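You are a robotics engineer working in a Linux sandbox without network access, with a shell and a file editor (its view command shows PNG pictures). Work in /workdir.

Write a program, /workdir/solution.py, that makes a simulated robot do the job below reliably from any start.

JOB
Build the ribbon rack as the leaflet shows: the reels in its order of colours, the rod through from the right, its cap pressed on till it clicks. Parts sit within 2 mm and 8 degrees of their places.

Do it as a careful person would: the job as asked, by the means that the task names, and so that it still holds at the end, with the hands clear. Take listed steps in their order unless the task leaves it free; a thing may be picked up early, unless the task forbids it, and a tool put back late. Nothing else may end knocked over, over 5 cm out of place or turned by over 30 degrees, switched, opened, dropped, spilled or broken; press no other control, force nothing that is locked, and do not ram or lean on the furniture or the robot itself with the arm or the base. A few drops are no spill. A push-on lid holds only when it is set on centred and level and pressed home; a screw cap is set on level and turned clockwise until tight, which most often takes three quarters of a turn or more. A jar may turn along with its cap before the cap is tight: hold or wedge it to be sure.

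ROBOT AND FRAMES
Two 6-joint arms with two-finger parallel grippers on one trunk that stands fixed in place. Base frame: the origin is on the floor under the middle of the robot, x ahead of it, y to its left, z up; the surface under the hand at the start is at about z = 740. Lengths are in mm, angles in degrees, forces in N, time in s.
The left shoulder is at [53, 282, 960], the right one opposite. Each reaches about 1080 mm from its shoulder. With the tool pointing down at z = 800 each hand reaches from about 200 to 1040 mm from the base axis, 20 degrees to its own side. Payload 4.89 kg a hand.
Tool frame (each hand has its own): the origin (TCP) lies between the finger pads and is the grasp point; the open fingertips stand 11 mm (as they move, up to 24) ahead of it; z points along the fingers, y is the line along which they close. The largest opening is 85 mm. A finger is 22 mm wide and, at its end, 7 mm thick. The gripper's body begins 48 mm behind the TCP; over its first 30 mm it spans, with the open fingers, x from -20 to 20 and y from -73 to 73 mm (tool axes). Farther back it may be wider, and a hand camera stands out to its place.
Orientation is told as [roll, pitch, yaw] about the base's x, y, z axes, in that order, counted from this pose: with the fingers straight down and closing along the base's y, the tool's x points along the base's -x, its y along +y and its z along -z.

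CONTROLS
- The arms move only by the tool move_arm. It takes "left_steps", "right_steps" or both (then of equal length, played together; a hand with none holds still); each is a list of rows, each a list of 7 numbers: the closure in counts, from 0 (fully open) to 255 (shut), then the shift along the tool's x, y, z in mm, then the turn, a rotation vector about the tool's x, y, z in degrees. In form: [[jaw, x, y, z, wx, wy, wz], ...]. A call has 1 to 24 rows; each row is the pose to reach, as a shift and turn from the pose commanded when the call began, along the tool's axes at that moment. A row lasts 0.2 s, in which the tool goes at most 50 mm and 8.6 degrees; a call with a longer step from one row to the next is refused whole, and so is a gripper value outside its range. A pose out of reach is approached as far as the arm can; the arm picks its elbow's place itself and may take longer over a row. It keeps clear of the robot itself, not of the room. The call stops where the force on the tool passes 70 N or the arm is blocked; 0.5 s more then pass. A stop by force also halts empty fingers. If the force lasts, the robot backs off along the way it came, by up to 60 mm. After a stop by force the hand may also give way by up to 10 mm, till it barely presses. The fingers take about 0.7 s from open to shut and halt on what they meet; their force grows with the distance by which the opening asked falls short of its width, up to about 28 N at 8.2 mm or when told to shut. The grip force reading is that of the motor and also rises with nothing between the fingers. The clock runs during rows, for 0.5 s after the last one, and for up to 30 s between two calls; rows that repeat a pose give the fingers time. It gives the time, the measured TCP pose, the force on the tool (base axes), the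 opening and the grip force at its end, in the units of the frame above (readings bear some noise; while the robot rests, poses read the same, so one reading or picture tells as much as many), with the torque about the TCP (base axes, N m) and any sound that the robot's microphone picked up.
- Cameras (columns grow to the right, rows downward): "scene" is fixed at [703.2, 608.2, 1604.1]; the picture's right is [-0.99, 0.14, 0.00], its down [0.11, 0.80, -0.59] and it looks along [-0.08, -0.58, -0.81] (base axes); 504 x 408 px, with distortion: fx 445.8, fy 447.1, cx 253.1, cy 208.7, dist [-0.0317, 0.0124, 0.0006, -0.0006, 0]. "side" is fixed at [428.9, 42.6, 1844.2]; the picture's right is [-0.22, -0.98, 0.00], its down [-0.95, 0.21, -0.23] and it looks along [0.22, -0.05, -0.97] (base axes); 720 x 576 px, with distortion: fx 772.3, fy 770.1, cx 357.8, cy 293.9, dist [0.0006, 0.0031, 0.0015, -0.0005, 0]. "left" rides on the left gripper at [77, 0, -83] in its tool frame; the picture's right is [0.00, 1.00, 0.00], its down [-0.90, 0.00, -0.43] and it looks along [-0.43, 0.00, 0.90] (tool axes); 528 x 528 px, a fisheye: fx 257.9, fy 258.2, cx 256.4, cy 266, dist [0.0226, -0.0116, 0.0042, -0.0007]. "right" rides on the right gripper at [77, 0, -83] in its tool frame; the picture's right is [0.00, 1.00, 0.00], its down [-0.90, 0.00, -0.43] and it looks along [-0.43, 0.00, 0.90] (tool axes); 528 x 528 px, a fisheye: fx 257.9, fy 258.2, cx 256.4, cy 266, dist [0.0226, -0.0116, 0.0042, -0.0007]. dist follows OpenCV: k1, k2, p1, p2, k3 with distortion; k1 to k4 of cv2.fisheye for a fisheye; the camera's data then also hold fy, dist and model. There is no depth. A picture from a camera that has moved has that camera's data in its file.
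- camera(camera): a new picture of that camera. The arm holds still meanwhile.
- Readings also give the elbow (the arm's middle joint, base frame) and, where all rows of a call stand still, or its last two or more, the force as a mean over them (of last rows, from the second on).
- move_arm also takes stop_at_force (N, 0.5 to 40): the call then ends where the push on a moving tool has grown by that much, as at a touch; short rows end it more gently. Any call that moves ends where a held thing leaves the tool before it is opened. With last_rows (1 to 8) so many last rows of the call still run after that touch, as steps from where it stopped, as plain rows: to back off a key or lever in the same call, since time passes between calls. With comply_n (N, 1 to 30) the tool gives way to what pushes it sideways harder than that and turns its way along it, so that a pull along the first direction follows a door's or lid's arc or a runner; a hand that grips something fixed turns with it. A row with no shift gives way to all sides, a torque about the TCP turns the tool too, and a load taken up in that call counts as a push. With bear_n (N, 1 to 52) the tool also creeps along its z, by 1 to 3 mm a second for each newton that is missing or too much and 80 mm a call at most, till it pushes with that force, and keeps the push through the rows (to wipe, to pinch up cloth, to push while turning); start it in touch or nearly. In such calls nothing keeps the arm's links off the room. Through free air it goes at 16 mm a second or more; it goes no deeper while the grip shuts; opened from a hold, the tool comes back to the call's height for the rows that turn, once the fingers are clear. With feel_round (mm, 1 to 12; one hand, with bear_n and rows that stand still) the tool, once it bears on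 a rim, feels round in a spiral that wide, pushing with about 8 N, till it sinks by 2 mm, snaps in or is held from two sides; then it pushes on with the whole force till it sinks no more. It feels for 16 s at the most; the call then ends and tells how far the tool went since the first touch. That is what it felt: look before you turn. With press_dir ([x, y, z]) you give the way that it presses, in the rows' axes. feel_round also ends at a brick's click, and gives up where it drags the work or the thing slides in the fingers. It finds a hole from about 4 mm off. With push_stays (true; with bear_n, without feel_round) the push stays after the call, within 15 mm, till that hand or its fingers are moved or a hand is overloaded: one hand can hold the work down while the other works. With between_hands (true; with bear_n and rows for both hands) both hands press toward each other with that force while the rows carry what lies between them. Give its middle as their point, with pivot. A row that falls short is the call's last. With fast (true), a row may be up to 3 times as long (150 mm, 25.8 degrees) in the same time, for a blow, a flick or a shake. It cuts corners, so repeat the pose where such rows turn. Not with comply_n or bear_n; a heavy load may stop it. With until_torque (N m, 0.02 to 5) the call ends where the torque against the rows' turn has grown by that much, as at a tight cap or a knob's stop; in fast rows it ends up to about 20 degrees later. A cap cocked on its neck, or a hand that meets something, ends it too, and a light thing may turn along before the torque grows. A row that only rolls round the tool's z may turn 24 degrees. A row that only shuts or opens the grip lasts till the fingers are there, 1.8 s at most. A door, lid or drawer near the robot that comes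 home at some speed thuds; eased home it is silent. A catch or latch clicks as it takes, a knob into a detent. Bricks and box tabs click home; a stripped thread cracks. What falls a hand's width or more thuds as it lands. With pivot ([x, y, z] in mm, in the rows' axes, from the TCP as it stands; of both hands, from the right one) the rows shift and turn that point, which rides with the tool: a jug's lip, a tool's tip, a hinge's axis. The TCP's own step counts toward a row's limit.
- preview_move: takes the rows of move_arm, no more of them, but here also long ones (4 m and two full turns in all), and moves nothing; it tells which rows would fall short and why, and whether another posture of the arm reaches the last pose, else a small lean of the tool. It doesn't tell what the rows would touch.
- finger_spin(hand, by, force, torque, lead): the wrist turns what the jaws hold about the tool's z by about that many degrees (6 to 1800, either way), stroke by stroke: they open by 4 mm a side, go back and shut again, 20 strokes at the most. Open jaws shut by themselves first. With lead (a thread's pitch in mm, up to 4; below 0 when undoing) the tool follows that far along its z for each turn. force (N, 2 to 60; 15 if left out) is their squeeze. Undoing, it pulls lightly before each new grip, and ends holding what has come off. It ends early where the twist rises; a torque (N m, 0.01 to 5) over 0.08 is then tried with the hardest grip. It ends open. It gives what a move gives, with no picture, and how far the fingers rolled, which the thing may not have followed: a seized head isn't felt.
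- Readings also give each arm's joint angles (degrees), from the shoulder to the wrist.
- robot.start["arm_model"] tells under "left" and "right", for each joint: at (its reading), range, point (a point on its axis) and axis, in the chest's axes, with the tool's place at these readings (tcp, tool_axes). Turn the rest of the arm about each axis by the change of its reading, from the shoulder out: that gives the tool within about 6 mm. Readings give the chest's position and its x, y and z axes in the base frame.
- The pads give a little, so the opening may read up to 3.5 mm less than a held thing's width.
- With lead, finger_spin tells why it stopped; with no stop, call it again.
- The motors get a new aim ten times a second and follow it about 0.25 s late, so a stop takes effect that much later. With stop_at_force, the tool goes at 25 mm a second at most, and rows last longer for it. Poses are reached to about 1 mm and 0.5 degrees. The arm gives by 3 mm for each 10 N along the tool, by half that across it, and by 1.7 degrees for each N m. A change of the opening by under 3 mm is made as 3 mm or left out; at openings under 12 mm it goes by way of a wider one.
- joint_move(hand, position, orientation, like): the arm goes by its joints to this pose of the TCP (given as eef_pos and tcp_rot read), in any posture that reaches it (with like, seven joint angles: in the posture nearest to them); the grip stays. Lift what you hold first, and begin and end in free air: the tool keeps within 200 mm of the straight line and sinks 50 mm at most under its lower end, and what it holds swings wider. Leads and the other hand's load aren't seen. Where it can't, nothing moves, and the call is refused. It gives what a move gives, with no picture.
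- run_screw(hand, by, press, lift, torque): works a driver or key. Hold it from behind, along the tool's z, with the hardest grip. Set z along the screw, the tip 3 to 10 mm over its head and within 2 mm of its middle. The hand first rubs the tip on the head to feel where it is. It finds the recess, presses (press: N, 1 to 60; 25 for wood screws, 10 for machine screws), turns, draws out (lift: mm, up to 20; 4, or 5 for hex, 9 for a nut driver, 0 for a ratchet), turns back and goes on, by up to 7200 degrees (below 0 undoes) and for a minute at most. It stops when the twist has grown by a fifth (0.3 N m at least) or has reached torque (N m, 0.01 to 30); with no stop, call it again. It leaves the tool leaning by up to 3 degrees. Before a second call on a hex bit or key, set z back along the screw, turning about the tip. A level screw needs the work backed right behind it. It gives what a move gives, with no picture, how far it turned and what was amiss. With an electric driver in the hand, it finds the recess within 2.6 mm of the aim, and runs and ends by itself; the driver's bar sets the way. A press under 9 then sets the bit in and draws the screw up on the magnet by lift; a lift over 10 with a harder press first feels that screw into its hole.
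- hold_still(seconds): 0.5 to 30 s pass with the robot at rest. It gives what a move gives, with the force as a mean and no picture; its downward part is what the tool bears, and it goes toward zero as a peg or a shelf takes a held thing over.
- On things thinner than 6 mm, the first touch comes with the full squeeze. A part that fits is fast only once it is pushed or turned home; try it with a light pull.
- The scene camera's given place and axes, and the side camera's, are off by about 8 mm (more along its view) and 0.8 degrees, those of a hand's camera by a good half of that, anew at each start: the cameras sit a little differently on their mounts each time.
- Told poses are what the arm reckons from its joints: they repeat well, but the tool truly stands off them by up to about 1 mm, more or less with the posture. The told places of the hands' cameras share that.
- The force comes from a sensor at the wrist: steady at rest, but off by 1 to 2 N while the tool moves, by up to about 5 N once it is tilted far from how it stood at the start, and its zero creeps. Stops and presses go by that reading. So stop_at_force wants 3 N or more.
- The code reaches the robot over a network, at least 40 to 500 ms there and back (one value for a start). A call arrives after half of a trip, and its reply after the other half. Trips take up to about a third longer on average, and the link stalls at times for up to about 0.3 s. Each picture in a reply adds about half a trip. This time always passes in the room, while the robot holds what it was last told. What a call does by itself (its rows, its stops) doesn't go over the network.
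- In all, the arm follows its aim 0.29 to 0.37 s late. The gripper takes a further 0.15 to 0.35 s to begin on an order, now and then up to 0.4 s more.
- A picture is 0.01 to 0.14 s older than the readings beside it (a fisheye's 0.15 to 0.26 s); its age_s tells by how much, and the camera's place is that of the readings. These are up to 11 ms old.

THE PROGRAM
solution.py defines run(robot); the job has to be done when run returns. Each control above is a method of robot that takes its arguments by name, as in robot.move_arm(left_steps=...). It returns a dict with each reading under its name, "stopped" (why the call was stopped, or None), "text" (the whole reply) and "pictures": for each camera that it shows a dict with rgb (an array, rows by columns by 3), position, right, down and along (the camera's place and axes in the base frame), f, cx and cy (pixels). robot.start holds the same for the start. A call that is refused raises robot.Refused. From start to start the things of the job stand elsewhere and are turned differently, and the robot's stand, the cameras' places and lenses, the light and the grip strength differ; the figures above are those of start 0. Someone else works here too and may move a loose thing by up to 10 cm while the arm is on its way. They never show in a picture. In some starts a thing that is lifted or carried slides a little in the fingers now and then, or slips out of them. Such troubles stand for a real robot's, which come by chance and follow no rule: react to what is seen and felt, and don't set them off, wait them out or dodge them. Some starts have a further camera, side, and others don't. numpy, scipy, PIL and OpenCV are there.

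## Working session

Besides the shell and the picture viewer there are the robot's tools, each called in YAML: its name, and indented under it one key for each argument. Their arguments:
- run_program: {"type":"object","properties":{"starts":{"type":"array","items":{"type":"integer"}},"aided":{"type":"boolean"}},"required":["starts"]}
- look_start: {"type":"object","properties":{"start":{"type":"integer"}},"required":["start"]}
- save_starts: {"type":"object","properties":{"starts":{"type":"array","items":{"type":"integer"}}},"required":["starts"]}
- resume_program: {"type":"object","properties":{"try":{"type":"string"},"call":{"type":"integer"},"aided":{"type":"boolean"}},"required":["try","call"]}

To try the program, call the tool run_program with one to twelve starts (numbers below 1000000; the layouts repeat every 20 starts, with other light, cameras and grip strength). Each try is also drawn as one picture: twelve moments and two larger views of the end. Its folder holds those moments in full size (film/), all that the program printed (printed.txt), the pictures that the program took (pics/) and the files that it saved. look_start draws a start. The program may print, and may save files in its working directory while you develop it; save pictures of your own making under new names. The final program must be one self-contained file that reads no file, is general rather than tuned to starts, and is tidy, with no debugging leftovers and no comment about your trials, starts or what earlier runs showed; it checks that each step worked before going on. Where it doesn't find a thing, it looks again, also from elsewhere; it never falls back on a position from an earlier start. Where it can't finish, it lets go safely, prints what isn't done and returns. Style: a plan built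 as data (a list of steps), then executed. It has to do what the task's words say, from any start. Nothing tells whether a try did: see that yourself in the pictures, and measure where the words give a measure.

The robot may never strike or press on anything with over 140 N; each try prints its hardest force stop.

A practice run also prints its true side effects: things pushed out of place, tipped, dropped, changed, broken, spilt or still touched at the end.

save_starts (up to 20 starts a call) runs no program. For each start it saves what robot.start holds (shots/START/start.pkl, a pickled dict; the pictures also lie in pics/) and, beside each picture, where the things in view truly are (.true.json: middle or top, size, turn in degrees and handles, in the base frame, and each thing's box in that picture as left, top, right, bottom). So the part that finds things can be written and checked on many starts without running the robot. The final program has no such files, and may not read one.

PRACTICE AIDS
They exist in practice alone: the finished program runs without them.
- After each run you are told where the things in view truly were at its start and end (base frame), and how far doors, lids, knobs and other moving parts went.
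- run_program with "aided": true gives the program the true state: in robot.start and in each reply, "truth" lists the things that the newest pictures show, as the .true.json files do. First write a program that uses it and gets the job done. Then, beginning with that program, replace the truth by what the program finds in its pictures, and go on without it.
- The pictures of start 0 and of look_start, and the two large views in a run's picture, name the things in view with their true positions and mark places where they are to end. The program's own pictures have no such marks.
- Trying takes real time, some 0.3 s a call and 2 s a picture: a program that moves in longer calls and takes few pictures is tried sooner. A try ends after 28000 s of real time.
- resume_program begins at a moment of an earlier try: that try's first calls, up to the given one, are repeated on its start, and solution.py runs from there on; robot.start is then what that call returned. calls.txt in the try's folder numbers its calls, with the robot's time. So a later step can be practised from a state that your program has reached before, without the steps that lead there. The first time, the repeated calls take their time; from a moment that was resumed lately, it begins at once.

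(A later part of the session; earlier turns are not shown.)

```bash
cd /workdir && cat src/70_handling.py src/40_arm.py
```

```text
# --------------------------------------------------------------------------
# Taking parts up, setting them down and letting them into their seats
# --------------------------------------------------------------------------
GUARD = 6.0                         # N at which a careful move stops
NUDGES = 0.6 * np.array([(0, 0), (0, 0), (1, 0), (-1, 0), (0, 1), (0, -1), (1, 1), (-1, -1), (1, -1), (-1, 1)])


def off_the_table(tool, pinch):
    lowest = place(tool, gripper_shape(pinch.width).corners)[:, 2].min()
    return shifted(tool, max(0, TABLE + 1.2 - lowest) * Z)


def squared(held, hold):
    """A part's pose in the tool's frame, once the closing pads have centred it and set it square."""
    spin = rotation_vector(held[:3, :3] @ hold[:3, :3])[1]
    return pose(place(held, hold[:3, 3]) * (1, 0, 1)) @ turn(Y, spin) @ inverse(hold)


def draw_out(bench, hand):
    """Draws a part that has just been gripped sideways from under whatever overhangs it."""
    thing = hand.load
    snug = min(0, bench.clearance(thing.shape, [thing.pose], thing))

    def room(shifts):
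        moves = np.array([pose(shift) for shift in shifts])
        return min(bench.clearance(thing.shape, moves @ thing.pose, thing),
                   bench.clearance(hand.shape, moves @ hand.tool, thing))

    def merit(step):
        aside, up = room([step / 3, 2 * step / 3, step]), room(step + np.outer(range(6, 60, 6), Z))
        return min(aside - snug, 0.5) + min(up, 5) - norm(step) / 30

    if room(np.outer(range(6, 60, 6), Z)) < snug - 1:
        steps = [np.array([*side, 2]) for mm in (12, 24, 36) for side in arc(mm, step=30)]
        hand.move(shifted(hand.tool, max(steps, key=merit)), mm=5, guard=GUARD)


def take(bench, thing, pinch, goals, way, hands=None):
    """Picks a thing up with a grip that suits one of the goals. Gives the grip, or None if there is none."""
    for _ in range(4):
        grip = choose_grip(bench, thing, thing.pose, pinch, goals, way, hands)
        if grip is None:
            return None
        hand, thing.pose = grip.hand, grip.start
        hand.set_jaw(pinch.wide)
        thing.spurned.append(grip.start @ grip.tool)
        bench.travel(hand, shifted(grip.start @ grip.tool, LOOK_FROM * Z))
        bench.sight(thing, [hand.look()])
        if not close_by(thing.pose, grip.start, 4, 5):
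            thing.spurned.pop()
            continue
        tool = off_the_table(thing.pose @ grip.tool, pinch)
        hand.move(shifted(tool, 0.8 * LOOK_FROM * Z), tool, mm=5, guard=GUARD)
        bench.sight(thing, [hand.look()], any_way=False)
        tool = off_the_table(thing.pose @ grip.tool, pinch)
        if not close_by(hand.tool, tool, 1.5, 3) and close_by(hand.tool, tool, 5, 6):
            hand.move(tool, mm=2.5, guard=GUARD)
        if close_by(hand.tool, tool, 2.5, 4):
            hand.fingers(0)
            if max(-4, 2 - pinch.width) < hand.width - pinch.width < 2.5:
                hand.load, hand.pinch, hand.held = thing, pinch, squared(inverse(hand.tool) @ thing.pose, grip.tool)
                thing.seat = None
                draw_out(bench, hand)
                return grip
            hand.fingers(pinch.wide)
        hand.move(shifted(hand.tool, LOOK_FROM * Z))
    raise Setback(f"the {thing.name} could not be gripped")


def release(bench, hand, leeway):
    """Lets go, draws the hand up along its pads and looks where the part has stayed."""
    thing, hand.load = hand.load, None
    thing.leeway, thing.spurned = leeway, []
    hand.fingers(hand.pinch.loose)
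    closing = hand.tool[:3, 1]
    clear = shifted(hand.tool, 24 * unit(Z - closing * closing[2]))
    hand.move(between(hand.tool, clear, 0.5), clear, shifted(clear, 36 * Z), mm=20)
    return hand.look()


def elbow_room(bench, thing, points):
    """How far each of some points is from the other things and from the table's edge."""
    free = np.uint8((bench.skyline(thing) == 0) & TableMap.area(*bench.table))
    return sample(cv2.distanceTransform(free, cv2.DIST_L2, 5), TableMap.cells(points)) * TableMap.CELL


def free_spots(bench, thing, wish, margin=45):
    """Places within both hands' reach with room for a thing and a hand round it, the nearest first."""
    spots = np.array(list(itertools.product(range(420, 760, 20), range(-260, 261, 20))), float)
    lack = np.maximum(0, thing.shape.radius + margin - elbow_room(bench, thing, spots))
    return spots[np.argsort(norm(spots - wish[:2], axis=1) + 12 * lack)]


def resting_poses(kind, spot, rests):
    yaws = range(0, 360, 60) if kind.shape.radius < 60 else (90, -90)
    return [on_table(*spot, yaw) @ shifted(rest, -place(rest, kind.shape.middle) * (1, 1, 0)) @ twin
            for rest in rests for twin in kind.twins for yaw in yaws]


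def set_down(bench, hand, goal):
    """Puts what the hand holds on the table."""
    thing = hand.load
    bench.travel(hand, shifted(goal @ inverse(hand.held), 18 * Z))
    if thing is not bench.base:
        bench.shows_held(hand, [hand.look()])
    tool = off_the_table(goal @ inverse(hand.held), hand.pinch)
    hand.move(shifted(tool, 8 * Z), tool, mm=3, guard=GUARD)
    thing.pose = goal
    bench.sight(thing, [release(bench, hand, RESTING)])


def put_away(bench, hand):
    """Puts what the hand holds on a free place: in a stable way if the grip allows one, else as it hangs."""
    thing, skyline = hand.load, bench.skyline(hand.load)
    spots = free_spots(bench, thing, thing.middle)
    for spot in spots[:40:4]:
        goals = resting_poses(thing.kind, spot, hand.pinch.onto)
        if thing.kind.round:
            goals = [goal @ turn(X, roll) for goal in goals for roll in range(0, 360, 30)]
        for goal in sorted(goals, key=lambda goal: gap(goal, thing.pose)[1] + 3 * tilt(goal @ inverse(hand.held))):
            tool = goal @ inverse(hand.held)
            if (tilt(tool) < STEEPEST and off_the_table(tool, hand.pinch)[2, 3] - tool[2, 3] < 12
                    and bench.arm_room(hand, tool, skyline) > 0 and bench.clearance(hand.shape, [tool], thing) > 5):
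                return set_down(bench, hand, goal)
    lowest = place(thing.pose, thing.shape.corners)[:, 2].min()
    set_down(bench, hand, shifted(thing.pose, (*(spots[0] - thing.middle[:2]), TABLE - lowest)))


def free_steps(bench, thing):
    """The level shifts by which a thing can slide toward more room, the most promising few."""
    points = place(thing.pose, thing.shape.points)

    def room(step):
        return bench.clearance(thing.shape, [shifted(thing.pose, step * i / 12) for i in range(1, 13)], thing)

    snug = min(1, room(0 * X))
    steps = [np.array([*side, 0]) for mm in (15, 35, 60) for side in arc(mm, step=15)]
    steps = [step for step in steps if room(step) > snug - 1]
    return sorted(steps, key=lambda step: -elbow_room(bench, thing, points + step).mean())[:8]


def touches(thing, step):
    """Where a fingertip can shift a thing by a step: low behind it, or bearing on its top."""
    points, ahead = place(thing.pose, thing.shape.points), unit(step)
    in_line = points[np.abs((points - thing.middle) @ np.cross(Z, ahead)) < 12]
    behind = thing.middle + (((in_line - thing.middle) @ ahead).min() - 17) * ahead
    yield np.r_[behind[:2], max(points[:, 2].min(), TABLE) + 1.5], step + 6 * ahead, False
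    length = np.diag(thing.shape.high - thing.shape.low)
    for share in (0, -0.38, 0.38):
        over = place(thing.pose, thing.shape.middle + share * max(length, key=norm))[:2]
        yield np.r_[over, points[norm(points[:, :2] - over, axis=1) < 13, 2].max(initial=TABLE)], step, True


def drag(bench, thing):
    """Slides a thing toward more room with shut fingers, each time in another way. Tells whether it could."""
    skyline, fingers = bench.skyline(thing), gripper_shape(0)
    options = [touch for step in free_steps(bench, thing) for touch in touches(thing, step)]
    options.sort(key=lambda touch: bench.chance.random() + 0.5 * touch[2])
    hands = sorted(bench.hands, key=lambda hand: hand.sided(thing.pose)[1, 3])
    for (tip, step, bearing), lean, yaw in itertools.product(options, (0, 15, 30), range(0, 360, 30)):
        tool = pose(tip) @ turn(Z, yaw) @ turn(Y, lean) @ pose(fingertip(0) * Z, DOWN)
        tool = shifted(tool, (tip[2] - place(tool, fingers.corners)[:, 2].min()) * Z)
        way = [shifted(tool, shift) for shift in (LOOK_FROM * Z, 20 * Z, 0 * Z, step / 2, step)]
        if bench.clearance(fingers, way, thing) < 1.2 or bench.clearance(fingers, way[:2 if bearing else 3]) < 1.2:
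            continue
        hand = next((hand for hand in hands if min(bench.arm_room(hand, at, skyline) for at in way) > 0), None)
        if hand:
            hand.set_jaw(0)
            bench.travel(hand, way[0])
            hand.move(way[1], shifted(tool, -8 * bearing * Z), mm=3, guard=GUARD)
            start = shifted(hand.tool, -2.5 * bearing * Z)
            hand.move(start, shifted(start, step), mm=4, guard=3 * GUARD)
            hand.move(shifted(hand.tool, LOOK_FROM * Z), mm=20)
            return True
    return False


def move_aside(bench, thing, handy):
    """Lays a thing in the open, if possible in a handy pose; where there is no room for any pinch, drags it."""
    spots = free_spots(bench, thing, np.array([540, 40]))[:12:8]

    @functools.lru_cache(maxsize=None)
    def goals(pinch, picky):
        poses = [goal for spot in spots for goal in resting_poses(thing.kind, spot, pinch.onto)]
        return [goal for goal in poses if not picky or handy(goal)]

    for picky, slack, pinch in itertools.product((True, False), (18, 8), thing.kind.pinches):
        grip = goals(pinch, picky) and take(bench, thing, replace(pinch, slack=slack), goals(pinch, picky), 18 * Z)
        if grip:
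            return set_down(bench, grip.hand, grip.goal)
    dragged = drag(bench, thing)
    thing.leeway, thing.spurned = None, []
    if not dragged:
        raise Setback(f"no hand can get at the {thing.name}")


def seat_error(bench, thing):
    """Shift along the rack's axes, and angle, by which a part is off its place."""
    now, home, kind = inverse(bench.base.pose) @ thing.pose, thing.home, thing.kind
    ways = [now @ twin for twin in kind.twins]
    angle = min(gap(rolled_like(way, home) if kind.round else way, home)[1] for way in ways)
    return place(now, kind.shape.middle) - place(home, kind.shape.middle), angle


def sits(bench, thing, play=(0, 0, 0)):
    shift, angle = seat_error(bench, thing)
    return norm(np.maximum(np.abs(shift) - play - thing.kind.play * X, 0)) < 1.8 and angle < 7


def fetch(bench, thing, hands=None):
    """Takes a thing so that it can go to its seat; the grip's goal is given in the rack's frame."""
    kind = thing.kind
    for _ in range(4):
        if thing.leeway is None:
            bench.find(thing)
        rack = bench.base.pose
        goals = [rack @ thing.home @ turn(X, lean) @ twin for lean in kind.leans for twin in kind.twins]
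        errand = kind.pinches[0], goals, rack[:3, :3] @ kind.approach, hands
        grip = take(bench, thing, *errand)
        if grip:
            grip.goal = inverse(rack) @ grip.goal
            return grip
        move_aside(bench, thing, lambda at: choose_grip(bench, thing, at, *errand))
    raise Setback(f"no grip brings the {thing.name} to its seat")


def tool_at(bench, grip, shift):
    """The tool's pose with the held part shifted off its seat along the rack's axes."""
    return bench.base.pose @ shifted(grip.goal, shift) @ inverse(grip.hand.held)


def line_up(bench, grip, shift, pictures=None):
    """Measures part and base and corrects the hand, till the part stands at a shift from its seat."""
    for _ in range(4):
        bench.measure(grip.hand, pictures() if pictures else [grip.hand.look()])
        tool = tool_at(bench, grip, shift)
        settled, near = (close_by(grip.hand.tool, tool, *limits) for limits in ((2, 1.2), (12, 15)))
        if near:
            grip.hand.move(tool, mm=20)
        else:
            bench.travel(grip.hand, tool)
        if settled:
            break
    if not near:
        raise Setback(f"the {grip.hand.load.name} cannot be lined up with its seat")


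def let_in(bench, grip):
    """Lowers the held part into its seat; after a touch on the way it lifts and lines up anew."""
    hand, thing = grip.hand, grip.hand.load
    above = np.array(thing.kind.approach, float)
    bench.travel(hand, tool_at(bench, grip, above))
    for nudge in NUDGES * max(1, thing.kind.play):
        line_up(bench, grip, above + (*nudge, 0))
        depths = np.r_[above[2]:14:-5, 14:grip.short:-2.5, grip.short]
        hand.move(*(tool_at(bench, grip, (*nudge, depth)) for depth in depths[1:]), mm=5.1, guard=GUARD)
        left = seat_error(bench, thing)[0][2]
        if left < thing.kind.short + 1:
            return
        hand.move(shifted(hand.tool, (above[2] - left) * Z), mm=15)
    raise Setback(f"the {thing.name} does not go into its seat")


# --------------------------------------------------------------------------
# Arms
# --------------------------------------------------------------------------
DOWN = np.diag([-1.0, 1.0, -1.0])
MIRROR = np.diag([1.0, -1.0, 1.0, 1.0])
FOOT = np.array([60.0, -420.0, 960.0])          # of the right arm; the left one is its mirror image
UPPER_ARM, FOREARM, WRIST_SIDE, WRIST_LINK, HAND_LENGTH = 425.0, 392.0, 134.0, 100.0, 242.0
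LINK_RADIUS = 62.0
STAND_CORNER = np.array([150.0, 805.0])         # x and z of the front edge of the robot's own stand
BOWL = np.array([-Z] + [(*(r * p), -np.sqrt(1 - r * r)) for r in (0.6, 0.95) for p in arc(1, step=45)])
SHUT = 255


class Link:
    """The robot's controls and its newest readings."""

    def __init__(self, robot):
        self.robot, self.readings = robot, dict(robot.start)
        self.clicked = False

    def call(self, control, **arguments):
        try:
            reply = getattr(self.robot, control)(**arguments)
        except self.robot.Refused as refusal:
            raise Setback(f"the robot refused a call: {refusal}") from None
        self.readings.update(reply)
        self.clicked |= bool(re.search("heard.*(click|snap)", reply["text"]))
        return reply


@dataclass
class Posture:
    roll: float                     # the last joint's angle
    strain: float                   # grows toward the limits of reach; 1 at the limit
    joints: np.ndarray              # points along the forearm and the wrist


def wrist_axes(at, z):
    """For the right arm: the wrist's middle, the arm's sideways axis and the wrist link's direction."""
    wrist = at - HAND_LENGTH * z
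    x, y, _ = wrist - FOOT
    swing = np.arctan2(y, x) - np.arcsin(min(1.0, WRIST_SIDE / np.hypot(x, y)))
    side = np.array([-np.sin(swing), np.cos(swing), 0])
    return wrist, side, unit(np.cross(z, side))


def spaced(start, goals, mm):
    """The way through some poses in steps that suit a row."""
    path = []
    for goal in goals:
        distance, angle = gap(start, goal)
        count = int(max(distance / mm, angle / 6.8, 0.001) + 0.9999)
        path += [between(start, goal, (i + 1) / count) for i in range(count)]
        start = goal
    return path


class Hand:
    def __init__(self, link, side):
        self.link, self.side = link, side
        self.mount, self.offset = pose(), np.zeros(3)
        self.jaw = 0
        self.load = None            # the thing in the fingers
        self.held = None            # its pose in the tool's frame
        self.pinch = None           # how it is held
        self.backing = False        # it stands behind the rod's knob

    def reading(self, name):
        return self.link.readings[f"{self.side}_{name}"]

    @property
    def tool(self):
        axes = Rotation.from_euler("xyz", self.reading("tcp_rot"), degrees=True).as_matrix() @ DOWN
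        return pose(self.reading("eef_pos") + self.offset, axes)

    @property
    def width(self):
        return self.reading("width")

    @property
    def busy(self):
        return self.backing or self.load is not None

    @property
    def shape(self):
        return gripper_shape(round(85 * (1 - self.jaw / SHUT) if self.load is None else self.width))

    def sided(self, tool):
        """Turns a pose of the right hand into this hand's, and back."""
        return MIRROR @ tool @ MIRROR if self.side == "left" else tool

    def posture(self, tool):
        tool = self.sided(tool)
        x, z = tool[:3, 0], tool[:3, 2]
        wrist, side, link = wrist_axes(tool[:3, 3], z)
        end = wrist - WRIST_LINK * link - WRIST_SIDE * side
        span = min(norm(end - FOOT), UPPER_ARM + FOREARM)
        along = (UPPER_ARM ** 2 - FOREARM ** 2 + span ** 2) / (2 * span)
        toward = unit(end - FOOT)
        elbow = FOOT + along * toward + np.sqrt(max(UPPER_ARM ** 2 - along ** 2, 0)) * np.cross(toward, side)
        roll = np.degrees(np.arctan2(np.cross(x, link) @ z, -link @ x))
        joints = np.array([wrist + 50 * z, wrist, wrist - WRIST_LINK * link, end, (2 * end + elbow) / 3])
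        off_the_stand = max(1, (joints[:, ::2] - STAND_CORNER).max(1).min())
        strain = max(abs(roll) / 168, (norm(end - FOOT) - 400) / 400, 265 / span, z @ side / 0.96, z @ side / -0.8,
                     260 / norm((wrist - FOOT)[:2]), (LINK_RADIUS + 15) / off_the_stand)
        return Posture(roll, strain, joints * self.sided(pose((1, 1, 1)))[:3, 3])

    def sweep(self, start, goal):
        """Poses on the straight way between two, turning as the wrist can."""
        first, last = self.posture(start).roll, self.posture(goal).roll
        start, goal = self.sided(start), self.sided(goal)
        distance, angle = gap(start, goal)
        path = []
        for share in np.linspace(0, 1, int(max(distance / 14, abs(last - first) / 2.1, angle / 2.1)) + 2):
            at, z = (start[:3, k] + share * (goal[:3, k] - start[:3, k]) for k in (3, 2))
            z = unit(z)
            x = rotation(z * (first + share * (last - first))) @ -wrist_axes(at, z)[2]
            path.append(self.sided(pose(at, np.array([x, np.cross(z, x), z]).T)))

    def rows(self, path):
        """As many of the path's first poses as one call takes."""
        back = inverse(self.tool)
        steps = itertools.takewhile(lambda step: gap(step, pose())[1] < 120, (back @ p for p in path[:24]))
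        return [[self.jaw, *map(float, step[:3, 3]), *map(float, rotation_vector(step))] for step in steps]

    def move(self, *goals, mm=45, guard=None):
        """Goes straight through some poses. Tells whether a touch or a jam ended that early."""
        path = [*goals, goals[-1], goals[-1]]
        options = {"stop_at_force": guard} if guard else {}
        for _ in range(20):
            path = spaced(self.tool, path, mm)
            rows = self.rows(path)
            stopped = self.link.call("move_arm", **{f"{self.side}_steps": rows}, **options)["stopped"]
            if self.load:
                self.load.pose = self.tool @ self.held
            self.check_load()
            path = path[len(rows):]
            if stopped or len(path) < 2:
                return bool(stopped)
        return True

    def check_load(self):
        thing = self.load
        if thing and self.width < max(self.pinch.width - 4.5, 2):
            self.load = thing.leeway = None
            raise Setback(f"the {thing.name} has left the {self.side} hand")

    def set_jaw(self, opening):
        self.jaw = int(np.clip(SHUT * (1 - opening / 85), 0, SHUT))

    def fingers(self, opening):
        self.set_jaw(opening)
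        self.link.call("move_arm", **{f"{self.side}_steps": [[self.jaw, 0, 0, 0, 0, 0, 0]] * 2})

    def look(self):
        view = View(self, self.link.call("camera", camera=self.side)["pictures"][self.side])
        self.check_load()
        return view
```

```bash
cd /workdir && cat tail_dev.py; grep -n -i "rod\|PRINT" runs/041_start153/log.txt | cut -c1-220 | tail -120
```

```text
# ---- dev tail ----
import pickle, time, os, json, traceback, sys
np.set_printoptions(precision=1, suppress=True, linewidth=200)
CFG = json.load(open('/workdir/cfg.json')); CFG = CFG.get(os.getcwd().split('start')[-1], CFG)
LOG = open('log.txt', 'w'); STATES = open('states.pkl', 'wb')
D = type('D', (), dict(n=0, bench=None, t=0.0, truth=None, cpu=0))
def log(*a): print(f'[{D.n} {D.t:.0f}s]', *a, file=LOG, flush=True)
def dump(b):
    return dict(table=b.table, done=set(b.done), things={k: {f: getattr(t, f) for f in ('pose', 'leeway', 'seat', 'home')} for k, t in b.things.items()},
                hands={h.side: dict(mount=h.mount, offset=h.offset, jaw=h.jaw, load=h.load and h.load.name, held=h.held, pinch=h.pinch and dict(vars(h.pinch)), backing=h.backing) for h in b.hands},
                readings={k: v for k, v in b.left.link.readings.items() if k not in ('pictures',)})
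def restore(b, s):
    b.table = s['table']; b.done = s.get('done', set())
    for k, v in s['things'].items(): b.things[k].__dict__.update(v)
    for h in b.hands:
        h.__dict__.update(s['hands'][h.side]); h.load = h.load and b.things[h.load]; h.pinch = h.pinch and Pinch(**h.pinch)
_call = Link.call
RNG = np.random.default_rng(int(os.getcwd().split('start')[-1]) + CFG.get('seed', 0))
DROPS = {}   # rows of carrying before the fingers open
for word, (count, rows) in CFG.get('drops', {}).items():
    names = [p.title for p in PLAN if p.seat is not None and word in p.title]
    for name in RNG.permutation(names)[:count]: DROPS[str(name)] = RNG.uniform(0.05, 1) * rows
def fumble(a):
    for h in D.bench.hands:
        rows = a.get(h.side + '_steps')
        if rows and h.load and h.load.name in DROPS and ('stop_at_force' not in a or h.load.kind is ROD):
            name = h.load.name; i = max(1, int(DROPS[name]) + 1); DROPS[name] -= len(rows)
            if i < min(len(rows), 13):
                del DROPS[name]; jaw = int(max(0, 255 * (1 - (h.pinch.width + 16) / 85)))
                on = (rows[i:i + 3] + [rows[:i + 3][-1]] * 5)[:5]
                a[h.side + '_steps'] = rows[:i] + [[jaw, *r[1:]] for r in on] + [[255, *on[-1][1:]]] * 5
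                a.pop('stop_at_force', None)
                return True
def call(self, control, **a):
    if D.bench: pickle.dump((D.n, dump(D.bench)), STATES); STATES.flush()
    fumbled = control == 'move_arm' and D.bench and fumble(a)
    r = _call(self, control, **a); D.n += 1; D.t = r.get('time', D.t)
    if fumbled: r['stopped'] = 'practice drop'
    if control == 'camera': D.truth = r.get('truth')
    heard = [l for l in r['text'].split('\n') if 'heard' in l or 'sound' in l]
    if r.get('stopped') or heard or ('left_steps' in a and 'right_steps' in a):
        sides = [s for s in ('left', 'right') if s + '_steps' in a]
        log('  !', (r.get('stopped') or '')[:75], heard, *[(s, np.array(r[s + '_eef_pos']), np.array(r[s + '_force'])) for s in sides])
    return r
Link.call = call
def versus(t):
    names = {'base': 'rack base'}
    own = names.get(t.name) or {CHEEK: 'end cheek', DIVIDER: 'divider', REEL: 'ribbon reel'}.get(t.kind)
    c = [np.array(q['centre']) for q in (D.truth or []) if q['name'] == own and 'centre' in q]
    if not c or t.pose is None: return ''
    e = min((t.middle - q for q in c), key=norm)
    return f'err{e}'
_near = Search.near
def near(self, at, *a, **k):
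    t = time.process_time(); g = _near(self, at, *a, **k); D.last = f'm{g.merit:.2f} q{g.quality:.2f} n{g.support} moved{place(g.pose, g.shape.middle) - place(at, g.shape.middle)} {gap(g.pose, at)[1]:.1f}deg cpu{time.process_time() - t:.1f}'
    return g
Search.near = near
def wrapm(cls, name, after):
    f = getattr(cls, name) if cls else globals()[name]
    def g(*a, **k):
        r = None
        try:
            r = f(*a, **k); return r
        finally:
            try: after(r, *a, **k)
            except Exception as e: log('logfail', name, repr(e))
    if cls: setattr(cls, name, g)
    else: globals()[name] = g
wrapm(Bench, 'shows', lambda r, b, t, *a, **k: log('  sight', t.name, D.last, versus(t)))
wrapm(Bench, 'shows_held', lambda r, b, h, *a: log('  held', h.load.name, D.last, versus(h.load), 'w', h.width))
wrapm(Bench, 'search', lambda r, b, t, v, rests, *a, **k: log('  search', t.name, len(v), 'views', 'rests' if rests else 'free', *[f'{g.merit:.2f}{g.pose[:3, 3].round()}' for g in r[:3]]))
wrapm(Bench, 'find', lambda r, b, t: log('  find', t.name, t.leeway is not None, versus(t)))
wrapm(None, 'choose_grip', lambda g, b, t, at, p, *a, **k: at is t.pose and log('  grip', t.name, f'w{p.width}+{p.slack}', g and f"{g.hand.side} c{g.cost:.1f} t{tilt(g.start @ g.tool):.0f}/{tilt(g.goal @ g.tool):.0f} s{g.short:.0f}"))
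wrapm(Hand, 'fingers', lambda r, h, o: log('  fingers', h.side, o, '->', h.width))
_print = print
def print(*a, **k):
    if not k: log('PRINT', *a)
    _print(*a, **k)
_init = Bench.__init__
def init(self, robot):
    _init(self, robot); D.bench = self
    res = CFG.get('resume')
    if res:
        f = open(f"/workdir/runs/{res['try']}/states.pkl", 'rb')
        while True:
            n, s = pickle.load(f)
            if n == res['call']: break
        restore(self, s); D.n = n
        for p in PLAN:
            if p.seat is not None and p.title in self.done: self.things[p.title].home = p.seat
        self.left.link.clicked = 'cap' in self.done
        if 'step' in res: self.done = {p.title for p in PLAN[:[p.title for p in PLAN].index(res['step'])]}
    if CFG.get('until'): PLAN[:] = PLAN[:[p.title for p in PLAN].index(CFG['until']) + 1]
Bench.__init__ = init
_carry = carry_out
def carry_out(b, step):
    log('STEP', step.title, f'cpu {time.process_time():.0f}'); return _carry(b, step)
wrapm(Bench, 'in_rack', lambda g, b, t, v: log('  in_rack', t.name, len(v), f'q{g.quality:.2f} n{g.support}', place(inverse(b.base.pose) @ g.pose, t.shape.middle) - place(t.home, t.shape.middle)))
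def mislabel(r, b, v):
    log('  reels', *[(t.paint, t.pose[:2, 3].round()) for t in b.reels])
    for cyc in CFG.get('swap', []):
        ts = [b.things[c + ' reel'] for c in cyc]; ps = [t.pose for t in ts]
        for t, p in zip(ts, ps[1:] + ps[:1]): t.pose = p
wrapm(None, 'sort_reels', mislabel)
wrapm(Bench, 'viewpoint', lambda r, b, h, *a: r is None and log('  no viewpoint', h.side, *a))
_run = run
def run(robot):
    try: _run(robot)
    except Exception:
        log(traceback.format_exc()); _print('CRASH', traceback.format_exc()[-300:])
    if D.bench: pickle.dump((D.n, dump(D.bench)), STATES); STATES.flush()
    log('END', f'cpu {time.process_time():.0f} rss {__import__("resource").getrusage(0).ru_maxrss >> 10}')
288:[386 1079s]   sight rod m1.54 q0.60 n54 moved[2.1 1.6 0. ] 0.6deg cpu0.1 
289:[386 1079s] STEP rod cpu 183
290:[386 1079s]   grip rod w8+18 right c1.6 t2/0 s88
291:[388 1086s]   sight rod m1.52 q0.59 n62 moved[-0.9 -0.4  0. ] 0.4deg cpu0.1 
292:[390 1090s]   sight rod m1.25 q0.68 n52 moved[0.3 0.1 0. ] 0.2deg cpu0.1 
294:[397 1107s]   held rod m0.74 q0.40 n83 moved[-0.2  1.  13.4] 6.0deg cpu0.4  w 7.6
295:[398 1110s] PRINT rod: the rod does not show in the fingers
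296:[403 1124s]   held rod m0.67 q0.37 n17 moved[-0.   1.2 -3.7] 2.9deg cpu0.1  w 7.6
298:[407 1131s]   sight rod m1.36 q0.54 n50 moved[0.6 0.1 0. ] 0.6deg cpu0.1 
299:[407 1131s] STEP rod cpu 188
300:[407 1131s]   grip rod w8+18 right c1.6 t4/4 s88
301:[409 1136s]   sight rod m1.56 q0.65 n71 moved[-0.  -0.4 -0.1] 0.1deg cpu0.1 
302:[411 1141s]   sight rod m1.17 q0.74 n51 moved[ 0.1 -1.5  0.1] 0.1deg cpu0.1 
304:[419 1159s]   held rod m1.06 q0.65 n137 moved[ 1.5 -7.3  7.6] 7.4deg cpu0.3  w 7.6
306:[425 1171s]   held rod m0.96 q0.53 n134 moved[-0.1  0.3 -0.1] 0.2deg cpu0.4  w 7.6
311:[438 1195s]   held rod m1.01 q0.55 n138 moved[ 0.  -0.1  0.5] 0.1deg cpu0.4  w 7.6
316:[451 1219s]   held rod m0.98 q0.54 n135 moved[ 0.1 -0.3 -0.4] 0.1deg cpu0.4  w 7.6
318:[457 1231s]   held rod m0.98 q0.53 n135 moved[ 0.  -0.1  0.2] 0.1deg cpu0.4  w 7.6
323:[470 1255s]   held rod m0.99 q0.53 n133 moved[ 0.  -0.1  0.2] 0.1deg cpu0.4  w 7.6
328:[483 1279s]   held rod m1.02 q0.57 n139 moved[-0.   0.1 -0.1] 0.1deg cpu0.4  w 7.6
330:[489 1291s]   held rod m1.05 q0.59 n146 moved[ 0.  -0.2 -0.5] 0.1deg cpu0.4  w 7.6
335:[502 1313s]   held rod m1.10 q0.65 n138 moved[-0.1  0.7 -0.3] 0.0deg cpu0.3  w 7.6
337:[508 1324s]   held rod m1.04 q0.59 n147 moved[ 0.3 -1.4  0.4] 0.1deg cpu0.3  w 7.6
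342:[521 1348s]   held rod m1.02 q0.59 n127 moved[-0.   0.2  0.2] 0.0deg cpu0.4  w 7.6
344:[527 1360s]   held rod m1.02 q0.55 n139 moved[-0.1  0.5 -0.2] 0.1deg cpu0.4  w 7.6
349:[540 1383s]   held rod m1.06 q0.60 n129 moved[-0.1  0.3 -0. ] 0.0deg cpu0.3  w 7.6
351:[546 1395s]   held rod m1.02 q0.59 n126 moved[-0.3  1.4  0.2] 0.1deg cpu0.3  w 7.6
356:[559 1418s]   held rod m1.01 q0.56 n138 moved[-0.2  0.8 -0.4] 0.1deg cpu0.4  w 7.6
358:[565 1430s]   held rod m1.04 q0.59 n147 moved[-0.1  0.3  0.3] 0.1deg cpu0.4  w 7.6
363:[578 1453s]   held rod m1.09 q0.67 n143 moved[ 0.9 -4.1  0.2] 0.3deg cpu0.4  w 7.6
365:[584 1463s]   held rod m1.10 q0.68 n144 moved[ 0.1 -0.5 -0.1] 0.1deg cpu0.4  w 7.6
370:[593 1481s] PRINT rod: the rod does not pass the holes
371:[598 1493s]   held rod m1.10 q0.76 n32 moved[0.  0.2 1.6] 3.6deg cpu0.1  w 7.6
374:[602 1500s]   sight rod m1.38 q0.52 n47 moved[ 0.6  1.  -0. ] 0.5deg cpu0.1 
375:[602 1500s] STEP rod cpu 231
376:[602 1500s]   grip rod w8+18 right c1.6 t2/4 s88
377:[604 1506s]   sight rod m1.59 q0.63 n67 moved[-0.9  0.3  0. ] 0.4deg cpu0.1 
378:[606 1510s]   sight rod m1.12 q0.64 n47 moved[ 0.4 -1.1  0. ] 0.1deg cpu0.1 
380:[614 1528s]   held rod m0.80 q0.46 n98 moved[ 0.1 -0.5 13.5] 6.1deg cpu0.4  w 7.6
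381:[615 1531s] PRINT rod: the rod does not show in the fingers
382:[621 1546s]   held rod m0.55 q0.28 n13 moved[ 0.  -1.  -0.8] 0.2deg cpu0.1  w 7.6
384:[625 1554s]   sight rod m1.45 q0.56 n54 moved[ 1.3  1.1 -0. ] 0.8deg cpu0.1 
385:[625 1554s] STEP rod cpu 235
386:[625 1554s]   grip rod w8+18 right c1.6 t2/4 s88
387:[627 1560s]   sight rod m1.64 q0.64 n68 moved[-0.9  0.  -0. ] 0.4deg cpu0.1 
388:[629 1565s]   sight rod m1.14 q0.66 n48 moved[ 0.4 -2.3  0.1] 0.0deg cpu0.1 
390:[637 1582s]   held rod m0.69 q0.38 n80 moved[-0.3  0.9 14.4] 6.4deg cpu0.4  w 7.6
391:[638 1586s] PRINT rod: the rod does not show in the fingers
392:[643 1599s]   held rod m0.58 q0.30 n14 moved[ 0.  -1.3 -0.4] 0.6deg cpu0.1  w 7.6
394:[647 1606s]   sight rod m1.56 q0.65 n63 moved[1.3 2.8 0. ] 0.8deg cpu0.1 
395:[647 1606s] STEP rod cpu 240
396:[647 1606s]   grip rod w8+18 right c1.6 t2/4 s88
397:[649 1612s]   sight rod m1.60 q0.64 n68 moved[ 0.4 -0.5 -0. ] 0.1deg cpu0.1 
398:[651 1617s]   sight rod m1.22 q0.71 n52 moved[-1.2 -1.7 -0.1] 0.5deg cpu0.1 
400:[659 1635s]   held rod m0.69 q0.39 n81 moved[-0.2  0.7 14.9] 6.5deg cpu0.3  w 7.6
401:[660 1638s] PRINT rod: the rod does not show in the fingers
402:[665 1651s]   held rod m0.55 q0.26 n12 moved[-0.  -0.1 -1.5] 0.5deg cpu0.1  w 7.6
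404:[669 1658s]   sight rod m1.52 q0.63 n62 moved[0.3 1.9 0. ] 0.1deg cpu0.1 
405:[669 1658s] STEP rod cpu 245
406:[669 1658s]   grip rod w8+18 right c1.6 t2/4 s88
407:[671 1664s]   sight rod m1.60 q0.61 n65 moved[-0.3 -0.1 -0. ] 0.1deg cpu0.1 
408:[673 1668s]   sight rod m1.19 q0.70 n50 moved[ 0.2 -1.3  0. ] 0.0deg cpu0.1 
410:[680 1684s]   held rod m0.68 q0.38 n79 moved[-0.2  0.7 12.8] 5.2deg cpu0.4  w 7.6
411:[681 1688s] PRINT rod: the rod does not show in the fingers
412:[686 1701s]   held rod m0.54 q0.28 n13 moved[ 0.  -0.  -1.1] 0.6deg cpu0.1  w 7.6
414:[690 1708s]   sight rod m1.38 q0.58 n56 moved[0.8 0.9 0. ] 0.5deg cpu0.1 
415:[690 1708s] STEP rod cpu 250
416:[690 1708s]   grip rod w8+18 right c1.6 t2/4 s88
417:[692 1714s]   sight rod m1.57 q0.62 n67 moved[-0.7  0.2  0.1] 0.6deg cpu0.1 
418:[694 1718s]   sight rod m1.14 q0.66 n48 moved[ 0.1 -1.8  0. ] 0.1deg cpu0.1 
420:[702 1736s]   held rod m0.63 q0.36 n79 moved[-0.4  1.8  0.6] 0.0deg cpu0.3  w 7.6
421:[703 1740s] PRINT rod: the rod does not show in the fingers
422:[708 1752s]   held rod m0.56 q0.29 n14 moved[-0.  1. -3.] 1.7deg cpu0.1  w 7.6
424:[712 1760s]   sight rod m1.38 q0.54 n53 moved[ 0.7  2.1 -0. ] 0.2deg cpu0.1 
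425:[712 1760s] STEP rod cpu 254
426:[712 1760s]   grip rod w8+18 right c1.6 t2/4 s88
427:[714 1766s]   sight rod m1.46 q0.55 n59 moved[-0.5  0.2 -0. ] 0.1deg cpu0.1 
428:[716 1770s]   sight rod m1.12 q0.63 n46 moved[ 0.4 -2.6  0.1] 0.1deg cpu0.1 
430:[725 1790s]   held rod m0.63 q0.35 n72 moved[-0.3  1.5 13.7] 6.5deg cpu0.3  w 7.2
431:[726 1793s] PRINT rod: the rod does not show in the fingers
432:[731 1806s]   held rod m0.59 q0.35 n15 moved[-0.   0.2 -1.5] 0.1deg cpu0.1  w 7.2
434:[735 1814s]   sight rod m1.58 q0.63 n61 moved[2.1 2.8 0. ] 1.2deg cpu0.1 
435:[735 1814s] STEP rod cpu 259
436:[735 1814s]   grip rod w8+18 right c1.6 t2/4 s88
437:[737 1820s]   sight rod m1.59 q0.65 n70 moved[-0.   0.1 -0. ] 0.2deg cpu0.1 
438:[739 1824s]   sight rod m1.00 q0.53 n39 moved[-1.3 -1.9 -0. ] 0.5deg cpu0.1 
440:[747 1842s]   held rod m0.72 q0.41 n85 moved[-0.3  1.3 12.1] 5.5deg cpu0.4  w 7.2
441:[748 1845s] PRINT rod: the rod does not show in the fingers
442:[754 1860s]   held rod m0.50 q0.28 n12 moved[ 0.  -0.  -0.4] 2.7deg cpu0.1  w 7.2
444:[758 1868s]   sight rod m1.54 q0.59 n57 moved[1.8 2.6 0.1] 1.1deg cpu0.1 
445:[758 1868s] STEP rod cpu 264
446:[758 1868s]   grip rod w8+18 right c1.6 t2/4 s88
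447:[760 1874s]   sight rod m1.58 q0.64 n69 moved[ 0.1 -0.2  0. ] 0.1deg cpu0.1 
448:[762 1878s]   sight rod m1.01 q0.59 n43 moved[-0.9 -1.6  0.1] 0.4deg cpu0.1 
450:[769 1894s]   held rod m0.68 q0.39 n81 moved[-0.2  1.  12.5] 5.4deg cpu0.3  w 7.2
451:[770 1898s] PRINT rod: the rod does not show in the fingers
452:[775 1910s]   held rod m0.49 q0.33 n14 moved[-0.   0.   1.1] 0.3deg cpu0.1  w 7.2
454:[779 1918s]   sight rod m1.63 q0.62 n61 moved[ 0.6  1.4 -0.1] 0.4deg cpu0.1 
455:[779 1918s] STEP rod cpu 268
456:[779 1918s]   grip rod w8+18 right c1.6 t2/4 s88
457:[781 1924s]   sight rod m1.62 q0.61 n65 moved[-0.4 -0.2 -0. ] 0.1deg cpu0.1 
458:[783 1928s]   sight rod m1.03 q0.57 n46 moved[ 1.1  6.5 -0. ] 0.4deg cpu0.1 
459:[784 1931s]   grip rod w8+18 right c1.6 t2/4 s88
460:[786 1935s]   sight rod m1.60 q0.61 n66 moved[-0.8 -6.7 -0. ] 0.4deg cpu0.1 
461:[786 1935s]   grip rod w8+18 right c1.8 t15/0 s88
462:[788 1942s]   sight rod m1.62 q0.59 n55 moved[-3.7 -0.  -0.1] 1.5deg cpu0.1 
463:[790 1946s]   sight rod m1.18 q0.51 n40 moved[-1.2 -2.4  0.1] 0.7deg cpu0.1 
465:[798 1964s]   held rod m0.72 q0.41 n84 moved[-0.3  1.3 13.3] 5.8deg cpu0.3  w 7.6
466:[799 1968s] PRINT rod: the rod does not show in the fingers
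467:[804 1980s]   held rod m0.86 q0.53 n24 moved[ -0.1   4.1 -11. ] 1.3deg cpu0.1  w 7.6
469:[808 1988s]   sight rod m1.46 q0.58 n53 moved[ 0.2  3.7 -0.1] 0.4deg cpu0.1 
470:[808 1988s] STEP rod cpu 279
471:[808 1988s]   grip rod w8+18 right c1.6 t2/4 s88
472:[810 1994s]   sight rod m1.66 q0.63 n68 moved[-0.3  0.1 -0.1] 0.1deg cpu0.1 
473:[812 1998s]   sight rod m0.95 q0.59 n43 moved[ 0.4 -1.4  0.1] 0.1deg cpu0.1 
475:[820 2016s]   held rod m0.55 q0.30 n64 moved[-0.3  1.5  0. ] 0.5deg cpu0.3  w 7.6
476:[821 2020s] PRINT rod: the rod does not show in the fingers
477:[826 2032s]   held rod m0.38 q0.22 n10 moved[-0.   0.6 -1.7] 1.0deg cpu0.1  w 7.6
479:[830 2040s]   sight rod m1.41 q0.55 n53 moved[ 0.5  2.  -0. ] 0.3deg cpu0.1 
480:[832 2049s] PRINT not done: rod, cap, ruler, centring rod and reels
```

```bash
cd /workdir && sed -n 270,345p runs/041_start153/log.txt | cut -c1-200; echo ......; grep -n "practice\|PRINT" runs/041_start153/log.txt | cut -c1-200 | head -30
```

```text
[343 970s]   grip rod w8+18 right c1.4 t2/0 s88
[345 982s]   sight rod m1.58 q0.57 n60 moved[ 2.4 -0.5 -0. ] 1.3deg cpu0.2 
[347 986s]   sight rod m1.12 q0.58 n45 moved[ 0. -1. -0.] 0.1deg cpu0.2 
[348 989s]   fingers right 0 -> 7.6
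[354 1001s]   held rod m0.72 q0.38 n80 moved[-0.5  2.6 13.3] 4.3deg cpu0.4  w 7.6
[355 1004s] PRINT rod: the rod does not show in the fingers
[360 1018s]   held rod m0.59 q0.33 n15 moved[-0.   1.3 -1.4] 2.9deg cpu0.1  w 7.6
[362 1023s]   fingers right 14 -> 14.0
[364 1025s]   sight rod m1.44 q0.56 n53 moved[-0.1  1.7  0. ] 0.1deg cpu0.1 
[364 1025s] STEP rod cpu 177
[364 1025s]   grip rod w8+18 right c1.5 t2/0 s88
[366 1032s]   sight rod m1.58 q0.63 n66 moved[ 0.5  0.1 -0. ] 0.1deg cpu0.1 
[368 1036s]   sight rod m1.19 q0.64 n47 moved[-0.7 -2.2  0. ] 0.0deg cpu0.1 
[370 1041s]   fingers right 0 -> 7.6
[376 1055s]   held rod m0.78 q0.43 n89 moved[-0.2  1.4 13.3] 5.9deg cpu0.4  w 7.6
[377 1058s] PRINT rod: the rod does not show in the fingers
[382 1072s]   held rod m0.69 q0.39 n18 moved[-0.  -0.6 -4.7] 4.2deg cpu0.1  w 7.6
[384 1077s]   fingers right 14 -> 14.0
[386 1079s]   sight rod m1.54 q0.60 n54 moved[2.1 1.6 0. ] 0.6deg cpu0.1 
[386 1079s] STEP rod cpu 183
[386 1079s]   grip rod w8+18 right c1.6 t2/0 s88
[388 1086s]   sight rod m1.52 q0.59 n62 moved[-0.9 -0.4  0. ] 0.4deg cpu0.1 
[390 1090s]   sight rod m1.25 q0.68 n52 moved[0.3 0.1 0. ] 0.2deg cpu0.1 
[391 1093s]   fingers right 0 -> 7.6
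[397 1107s]   held rod m0.74 q0.40 n83 moved[-0.2  1.  13.4] 6.0deg cpu0.4  w 7.6
[398 1110s] PRINT rod: the rod does not show in the fingers
[403 1124s]   held rod m0.67 q0.37 n17 moved[-0.   1.2 -3.7] 2.9deg cpu0.1  w 7.6
[405 1129s]   fingers right 14 -> 14.0
[407 1131s]   sight rod m1.36 q0.54 n50 moved[0.6 0.1 0. ] 0.6deg cpu0.1 
[407 1131s] STEP rod cpu 188
[407 1131s]   grip rod w8+18 right c1.6 t4/4 s88
[409 1136s]   sight rod m1.56 q0.65 n71 moved[-0.  -0.4 -0.1] 0.1deg cpu0.1 
[411 1141s]   sight rod m1.17 q0.74 n51 moved[ 0.1 -1.5  0.1] 0.1deg cpu0.1 
[412 1143s]   fingers right 0 -> 7.6
[419 1159s]   held rod m1.06 q0.65 n137 moved[ 1.5 -7.3  7.6] 7.4deg cpu0.3  w 7.6
[419 1159s]   sight base m1.14 q0.65 n988 moved[-0.1  0.1  0.3] 0.1deg cpu0.9 
[425 1171s]   held rod m0.96 q0.53 n134 moved[-0.1  0.3 -0.1] 0.2deg cpu0.4  w 7.6
[425 1171s]   sight base m1.12 q0.63 n956 moved[-0.3  0.1  0.4] 0.1deg cpu0.9 
[430 1182s]   sight base m1.42 q0.74 n860 moved[-0.9 -0.3  0.4] 0.3deg cpu0.4 
[431 1184s]   ! stopped in row 4 (right hand): the force on the tool changed by as much as  [] ('right', array([ 755.9, -275.6,  802.1]), array([-1. , -1.1,  0.1]))
[432 1184s]   sight base m1.39 q0.71 n821 moved[-1.   3.   0.4] 0.3deg cpu0.4 
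[438 1195s]   held rod m1.01 q0.55 n138 moved[ 0.  -0.1  0.5] 0.1deg cpu0.4  w 7.6
[438 1195s]   sight base m1.10 q0.60 n915 moved[ 0.3 -0.7  1.2] 0.4deg cpu0.9 
[443 1205s]   sight base m1.39 q0.71 n826 moved[-0.6 -0.6  0.3] 0.2deg cpu0.4 
[444 1208s]   ! stopped in row 4 (right hand): the force on the tool changed by as much as  [] ('right', array([ 755.1, -271.6,  801.5]), array([-1.2, -1.4, -0.7]))
[445 1208s]   sight base m1.42 q0.74 n851 moved[-1.6  5.1  0.8] 0.2deg cpu0.4 
[451 1219s]   held rod m0.98 q0.54 n135 moved[ 0.1 -0.3 -0.4] 0.1deg cpu0.4  w 7.6
[451 1219s]   sight base m1.13 q0.64 n972 moved[ 0.2 -0.7  0.6] 0.3deg cpu0.9 
[457 1231s]   held rod m0.98 q0.53 n135 moved[ 0.  -0.1  0.2] 0.1deg cpu0.4  w 7.6
[457 1231s]   sight base m1.12 q0.63 n959 moved[-0.  -0.1  0.8] 0.2deg cpu1.0 
[462 1241s]   sight base m1.42 q0.74 n859 moved[-0.7 -0.4  0.5] 0.2deg cpu0.4 
[463 1244s]   ! stopped in row 4 (right hand): the force on the tool changed by as much as  [] ('right', array([ 755.9, -265.9,  801.6]), array([-0.5, -1.1, -0.7]))
[464 1244s]   sight base m1.36 q0.68 n788 moved[-1.3  4.5  0.5] 0.4deg cpu0.4 
[470 1255s]   held rod m0.99 q0.53 n133 moved[ 0.  -0.1  0.2] 0.1deg cpu0.4  w 7.6
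[470 1255s]   sight base m1.08 q0.59 n911 moved[ 0.5 -0.3  0. ] 0.2deg cpu1.0 
[475 1265s]   sight base m1.37 q0.70 n810 moved[-0.6 -0.6  0.5] 0.2deg cpu0.4 
[476 1268s]   ! stopped in row 4 (right hand): the force on the tool changed by as much as  [] ('right', array([ 753. , -260.9,  801.9]), array([-0.7, -1.2, -0.1]))
[477 1268s]   sight base m1.37 q0.68 n791 moved[-1.2  4.2  0.6] 0.6deg cpu0.4 
[483 1279s]   held rod m1.02 q0.57 n139 moved[-0.   0.1 -0.1] 0.1deg cpu0.4  w 7.6
[483 1279s]   sight base m1.09 q0.61 n935 moved[ 0.7 -0.1 -0.3] 0.2deg cpu0.9 
[489 1291s]   held rod m1.05 q0.59 n146 moved[ 0.  -0.2 -0.5] 0.1deg cpu0.4  w 7.6
[489 1291s]   sight base m1.08 q0.60 n911 moved[-0.1  0.1 -0.3] 0.3deg cpu0.9 
[494 1301s]   sight base m1.35 q0.67 n778 moved[-0.3 -0.6 -0.2] 0.5deg cpu0.4 
[495 1303s]   ! stopped in row 4 (right hand): the force on the tool changed by as much as  [] ('right', array([ 753.2, -254.5,  802.7]), array([-0.5, -0.5,  0.2]))
[496 1303s]   sight base m1.36 q0.65 n753 moved[-0.7  3.   0.2] 0.6deg cpu0.4 
[502 1313s]   held rod m1.10 q0.65 n138 moved[-0.1  0.7 -0.3] 0.0deg cpu0.3  w 7.6
[502 1313s]   sight base m1.10 q0.64 n974 moved[ 0.1 -0.3  0.2] 0.3deg cpu0.8 
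[508 1324s]   held rod m1.04 q0.59 n147 moved[ 0.3 -1.4  0.4] 0.1deg cpu0.3  w 7.6
[508 1324s]   sight base m1.07 q0.59 n891 moved[0.  0.1 0.5] 0.1deg cpu0.8 
[513 1334s]   sight base m1.30 q0.64 n742 moved[-0.3 -1.   0. ] 0.4deg cpu0.4 
[514 1337s]   ! stopped in row 4 (right hand): the force on the tool changed by as much as  [] ('right', array([ 753.2, -251.3,  801.1]), array([-1. , -1.2, -0.3]))
[515 1337s]   sight base m1.28 q0.60 n692 moved[-1.4  3.5  0.7] 0.3deg cpu0.4 
[521 1348s]   held rod m1.02 q0.59 n127 moved[-0.   0.2  0.2] 0.0deg cpu0.4  w 7.6
[521 1348s]   sight base m1.20 q0.64 n1079 moved[ 0.5 -0.3 -0.5] 0.2deg cpu0.9 
[527 1360s]   held rod m1.02 q0.55 n139 moved[-0.1  0.5 -0.2] 0.1deg cpu0.4  w 7.6
[527 1360s]   sight base m1.08 q0.59 n897 moved[ 0.2  0.1 -0.2] 0.3deg cpu0.9 
......
21:[57 165s]   ! practice drop [] ('left', array([674.1, 113.7, 848.4]), array([-0.7,  1. ,  5.5]))
22:[57 165s] PRINT left cheek: the left cheek has left the left hand
84:[127 349s]   ! practice drop [] ('left', array([678.1, 204.7, 837.5]), array([-0.5,  1.2, -0.6]))
85:[127 349s] PRINT divider 4: the divider 4 has left the left hand
150:[198 546s] PRINT red reel: the red reel has left the right hand
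212:[277 780s]   ! practice drop [] ('right', array([ 686.7, -170.4,  843.4]), array([ 0.9, -1.9, -0.3]))
213:[277 780s] PRINT purple reel: the purple reel has left the right hand
264:[338 955s]   ! practice drop [] ('right', array([ 759.6, -289.6,  803.4]), array([-0.2, -1.9,  0. ]))
265:[338 955s] PRINT rod: the rod has left the right hand
275:[355 1004s] PRINT rod: the rod does not show in the fingers
285:[377 1058s] PRINT rod: the rod does not show in the fingers
295:[398 1110s] PRINT rod: the rod does not show in the fingers
370:[593 1481s] PRINT rod: the rod does not pass the holes
381:[615 1531s] PRINT rod: the rod does not show in the fingers
391:[638 1586s] PRINT rod: the rod does not show in the fingers
401:[660 1638s] PRINT rod: the rod does not show in the fingers
411:[681 1688s] PRINT rod: the rod does not show in the fingers
421:[703 1740s] PRINT rod: the rod does not show in the fingers
431:[726 1793s] PRINT rod: the rod does not show in the fingers
441:[748 1845s] PRINT rod: the rod does not show in the fingers
451:[770 1898s] PRINT rod: the rod does not show in the fingers
466:[799 1968s] PRINT rod: the rod does not show in the fingers
476:[821 2020s] PRINT rod: the rod does not show in the fingers
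480:[832 2049s] PRINT not done: rod, cap, ruler, centring rod and reels
```

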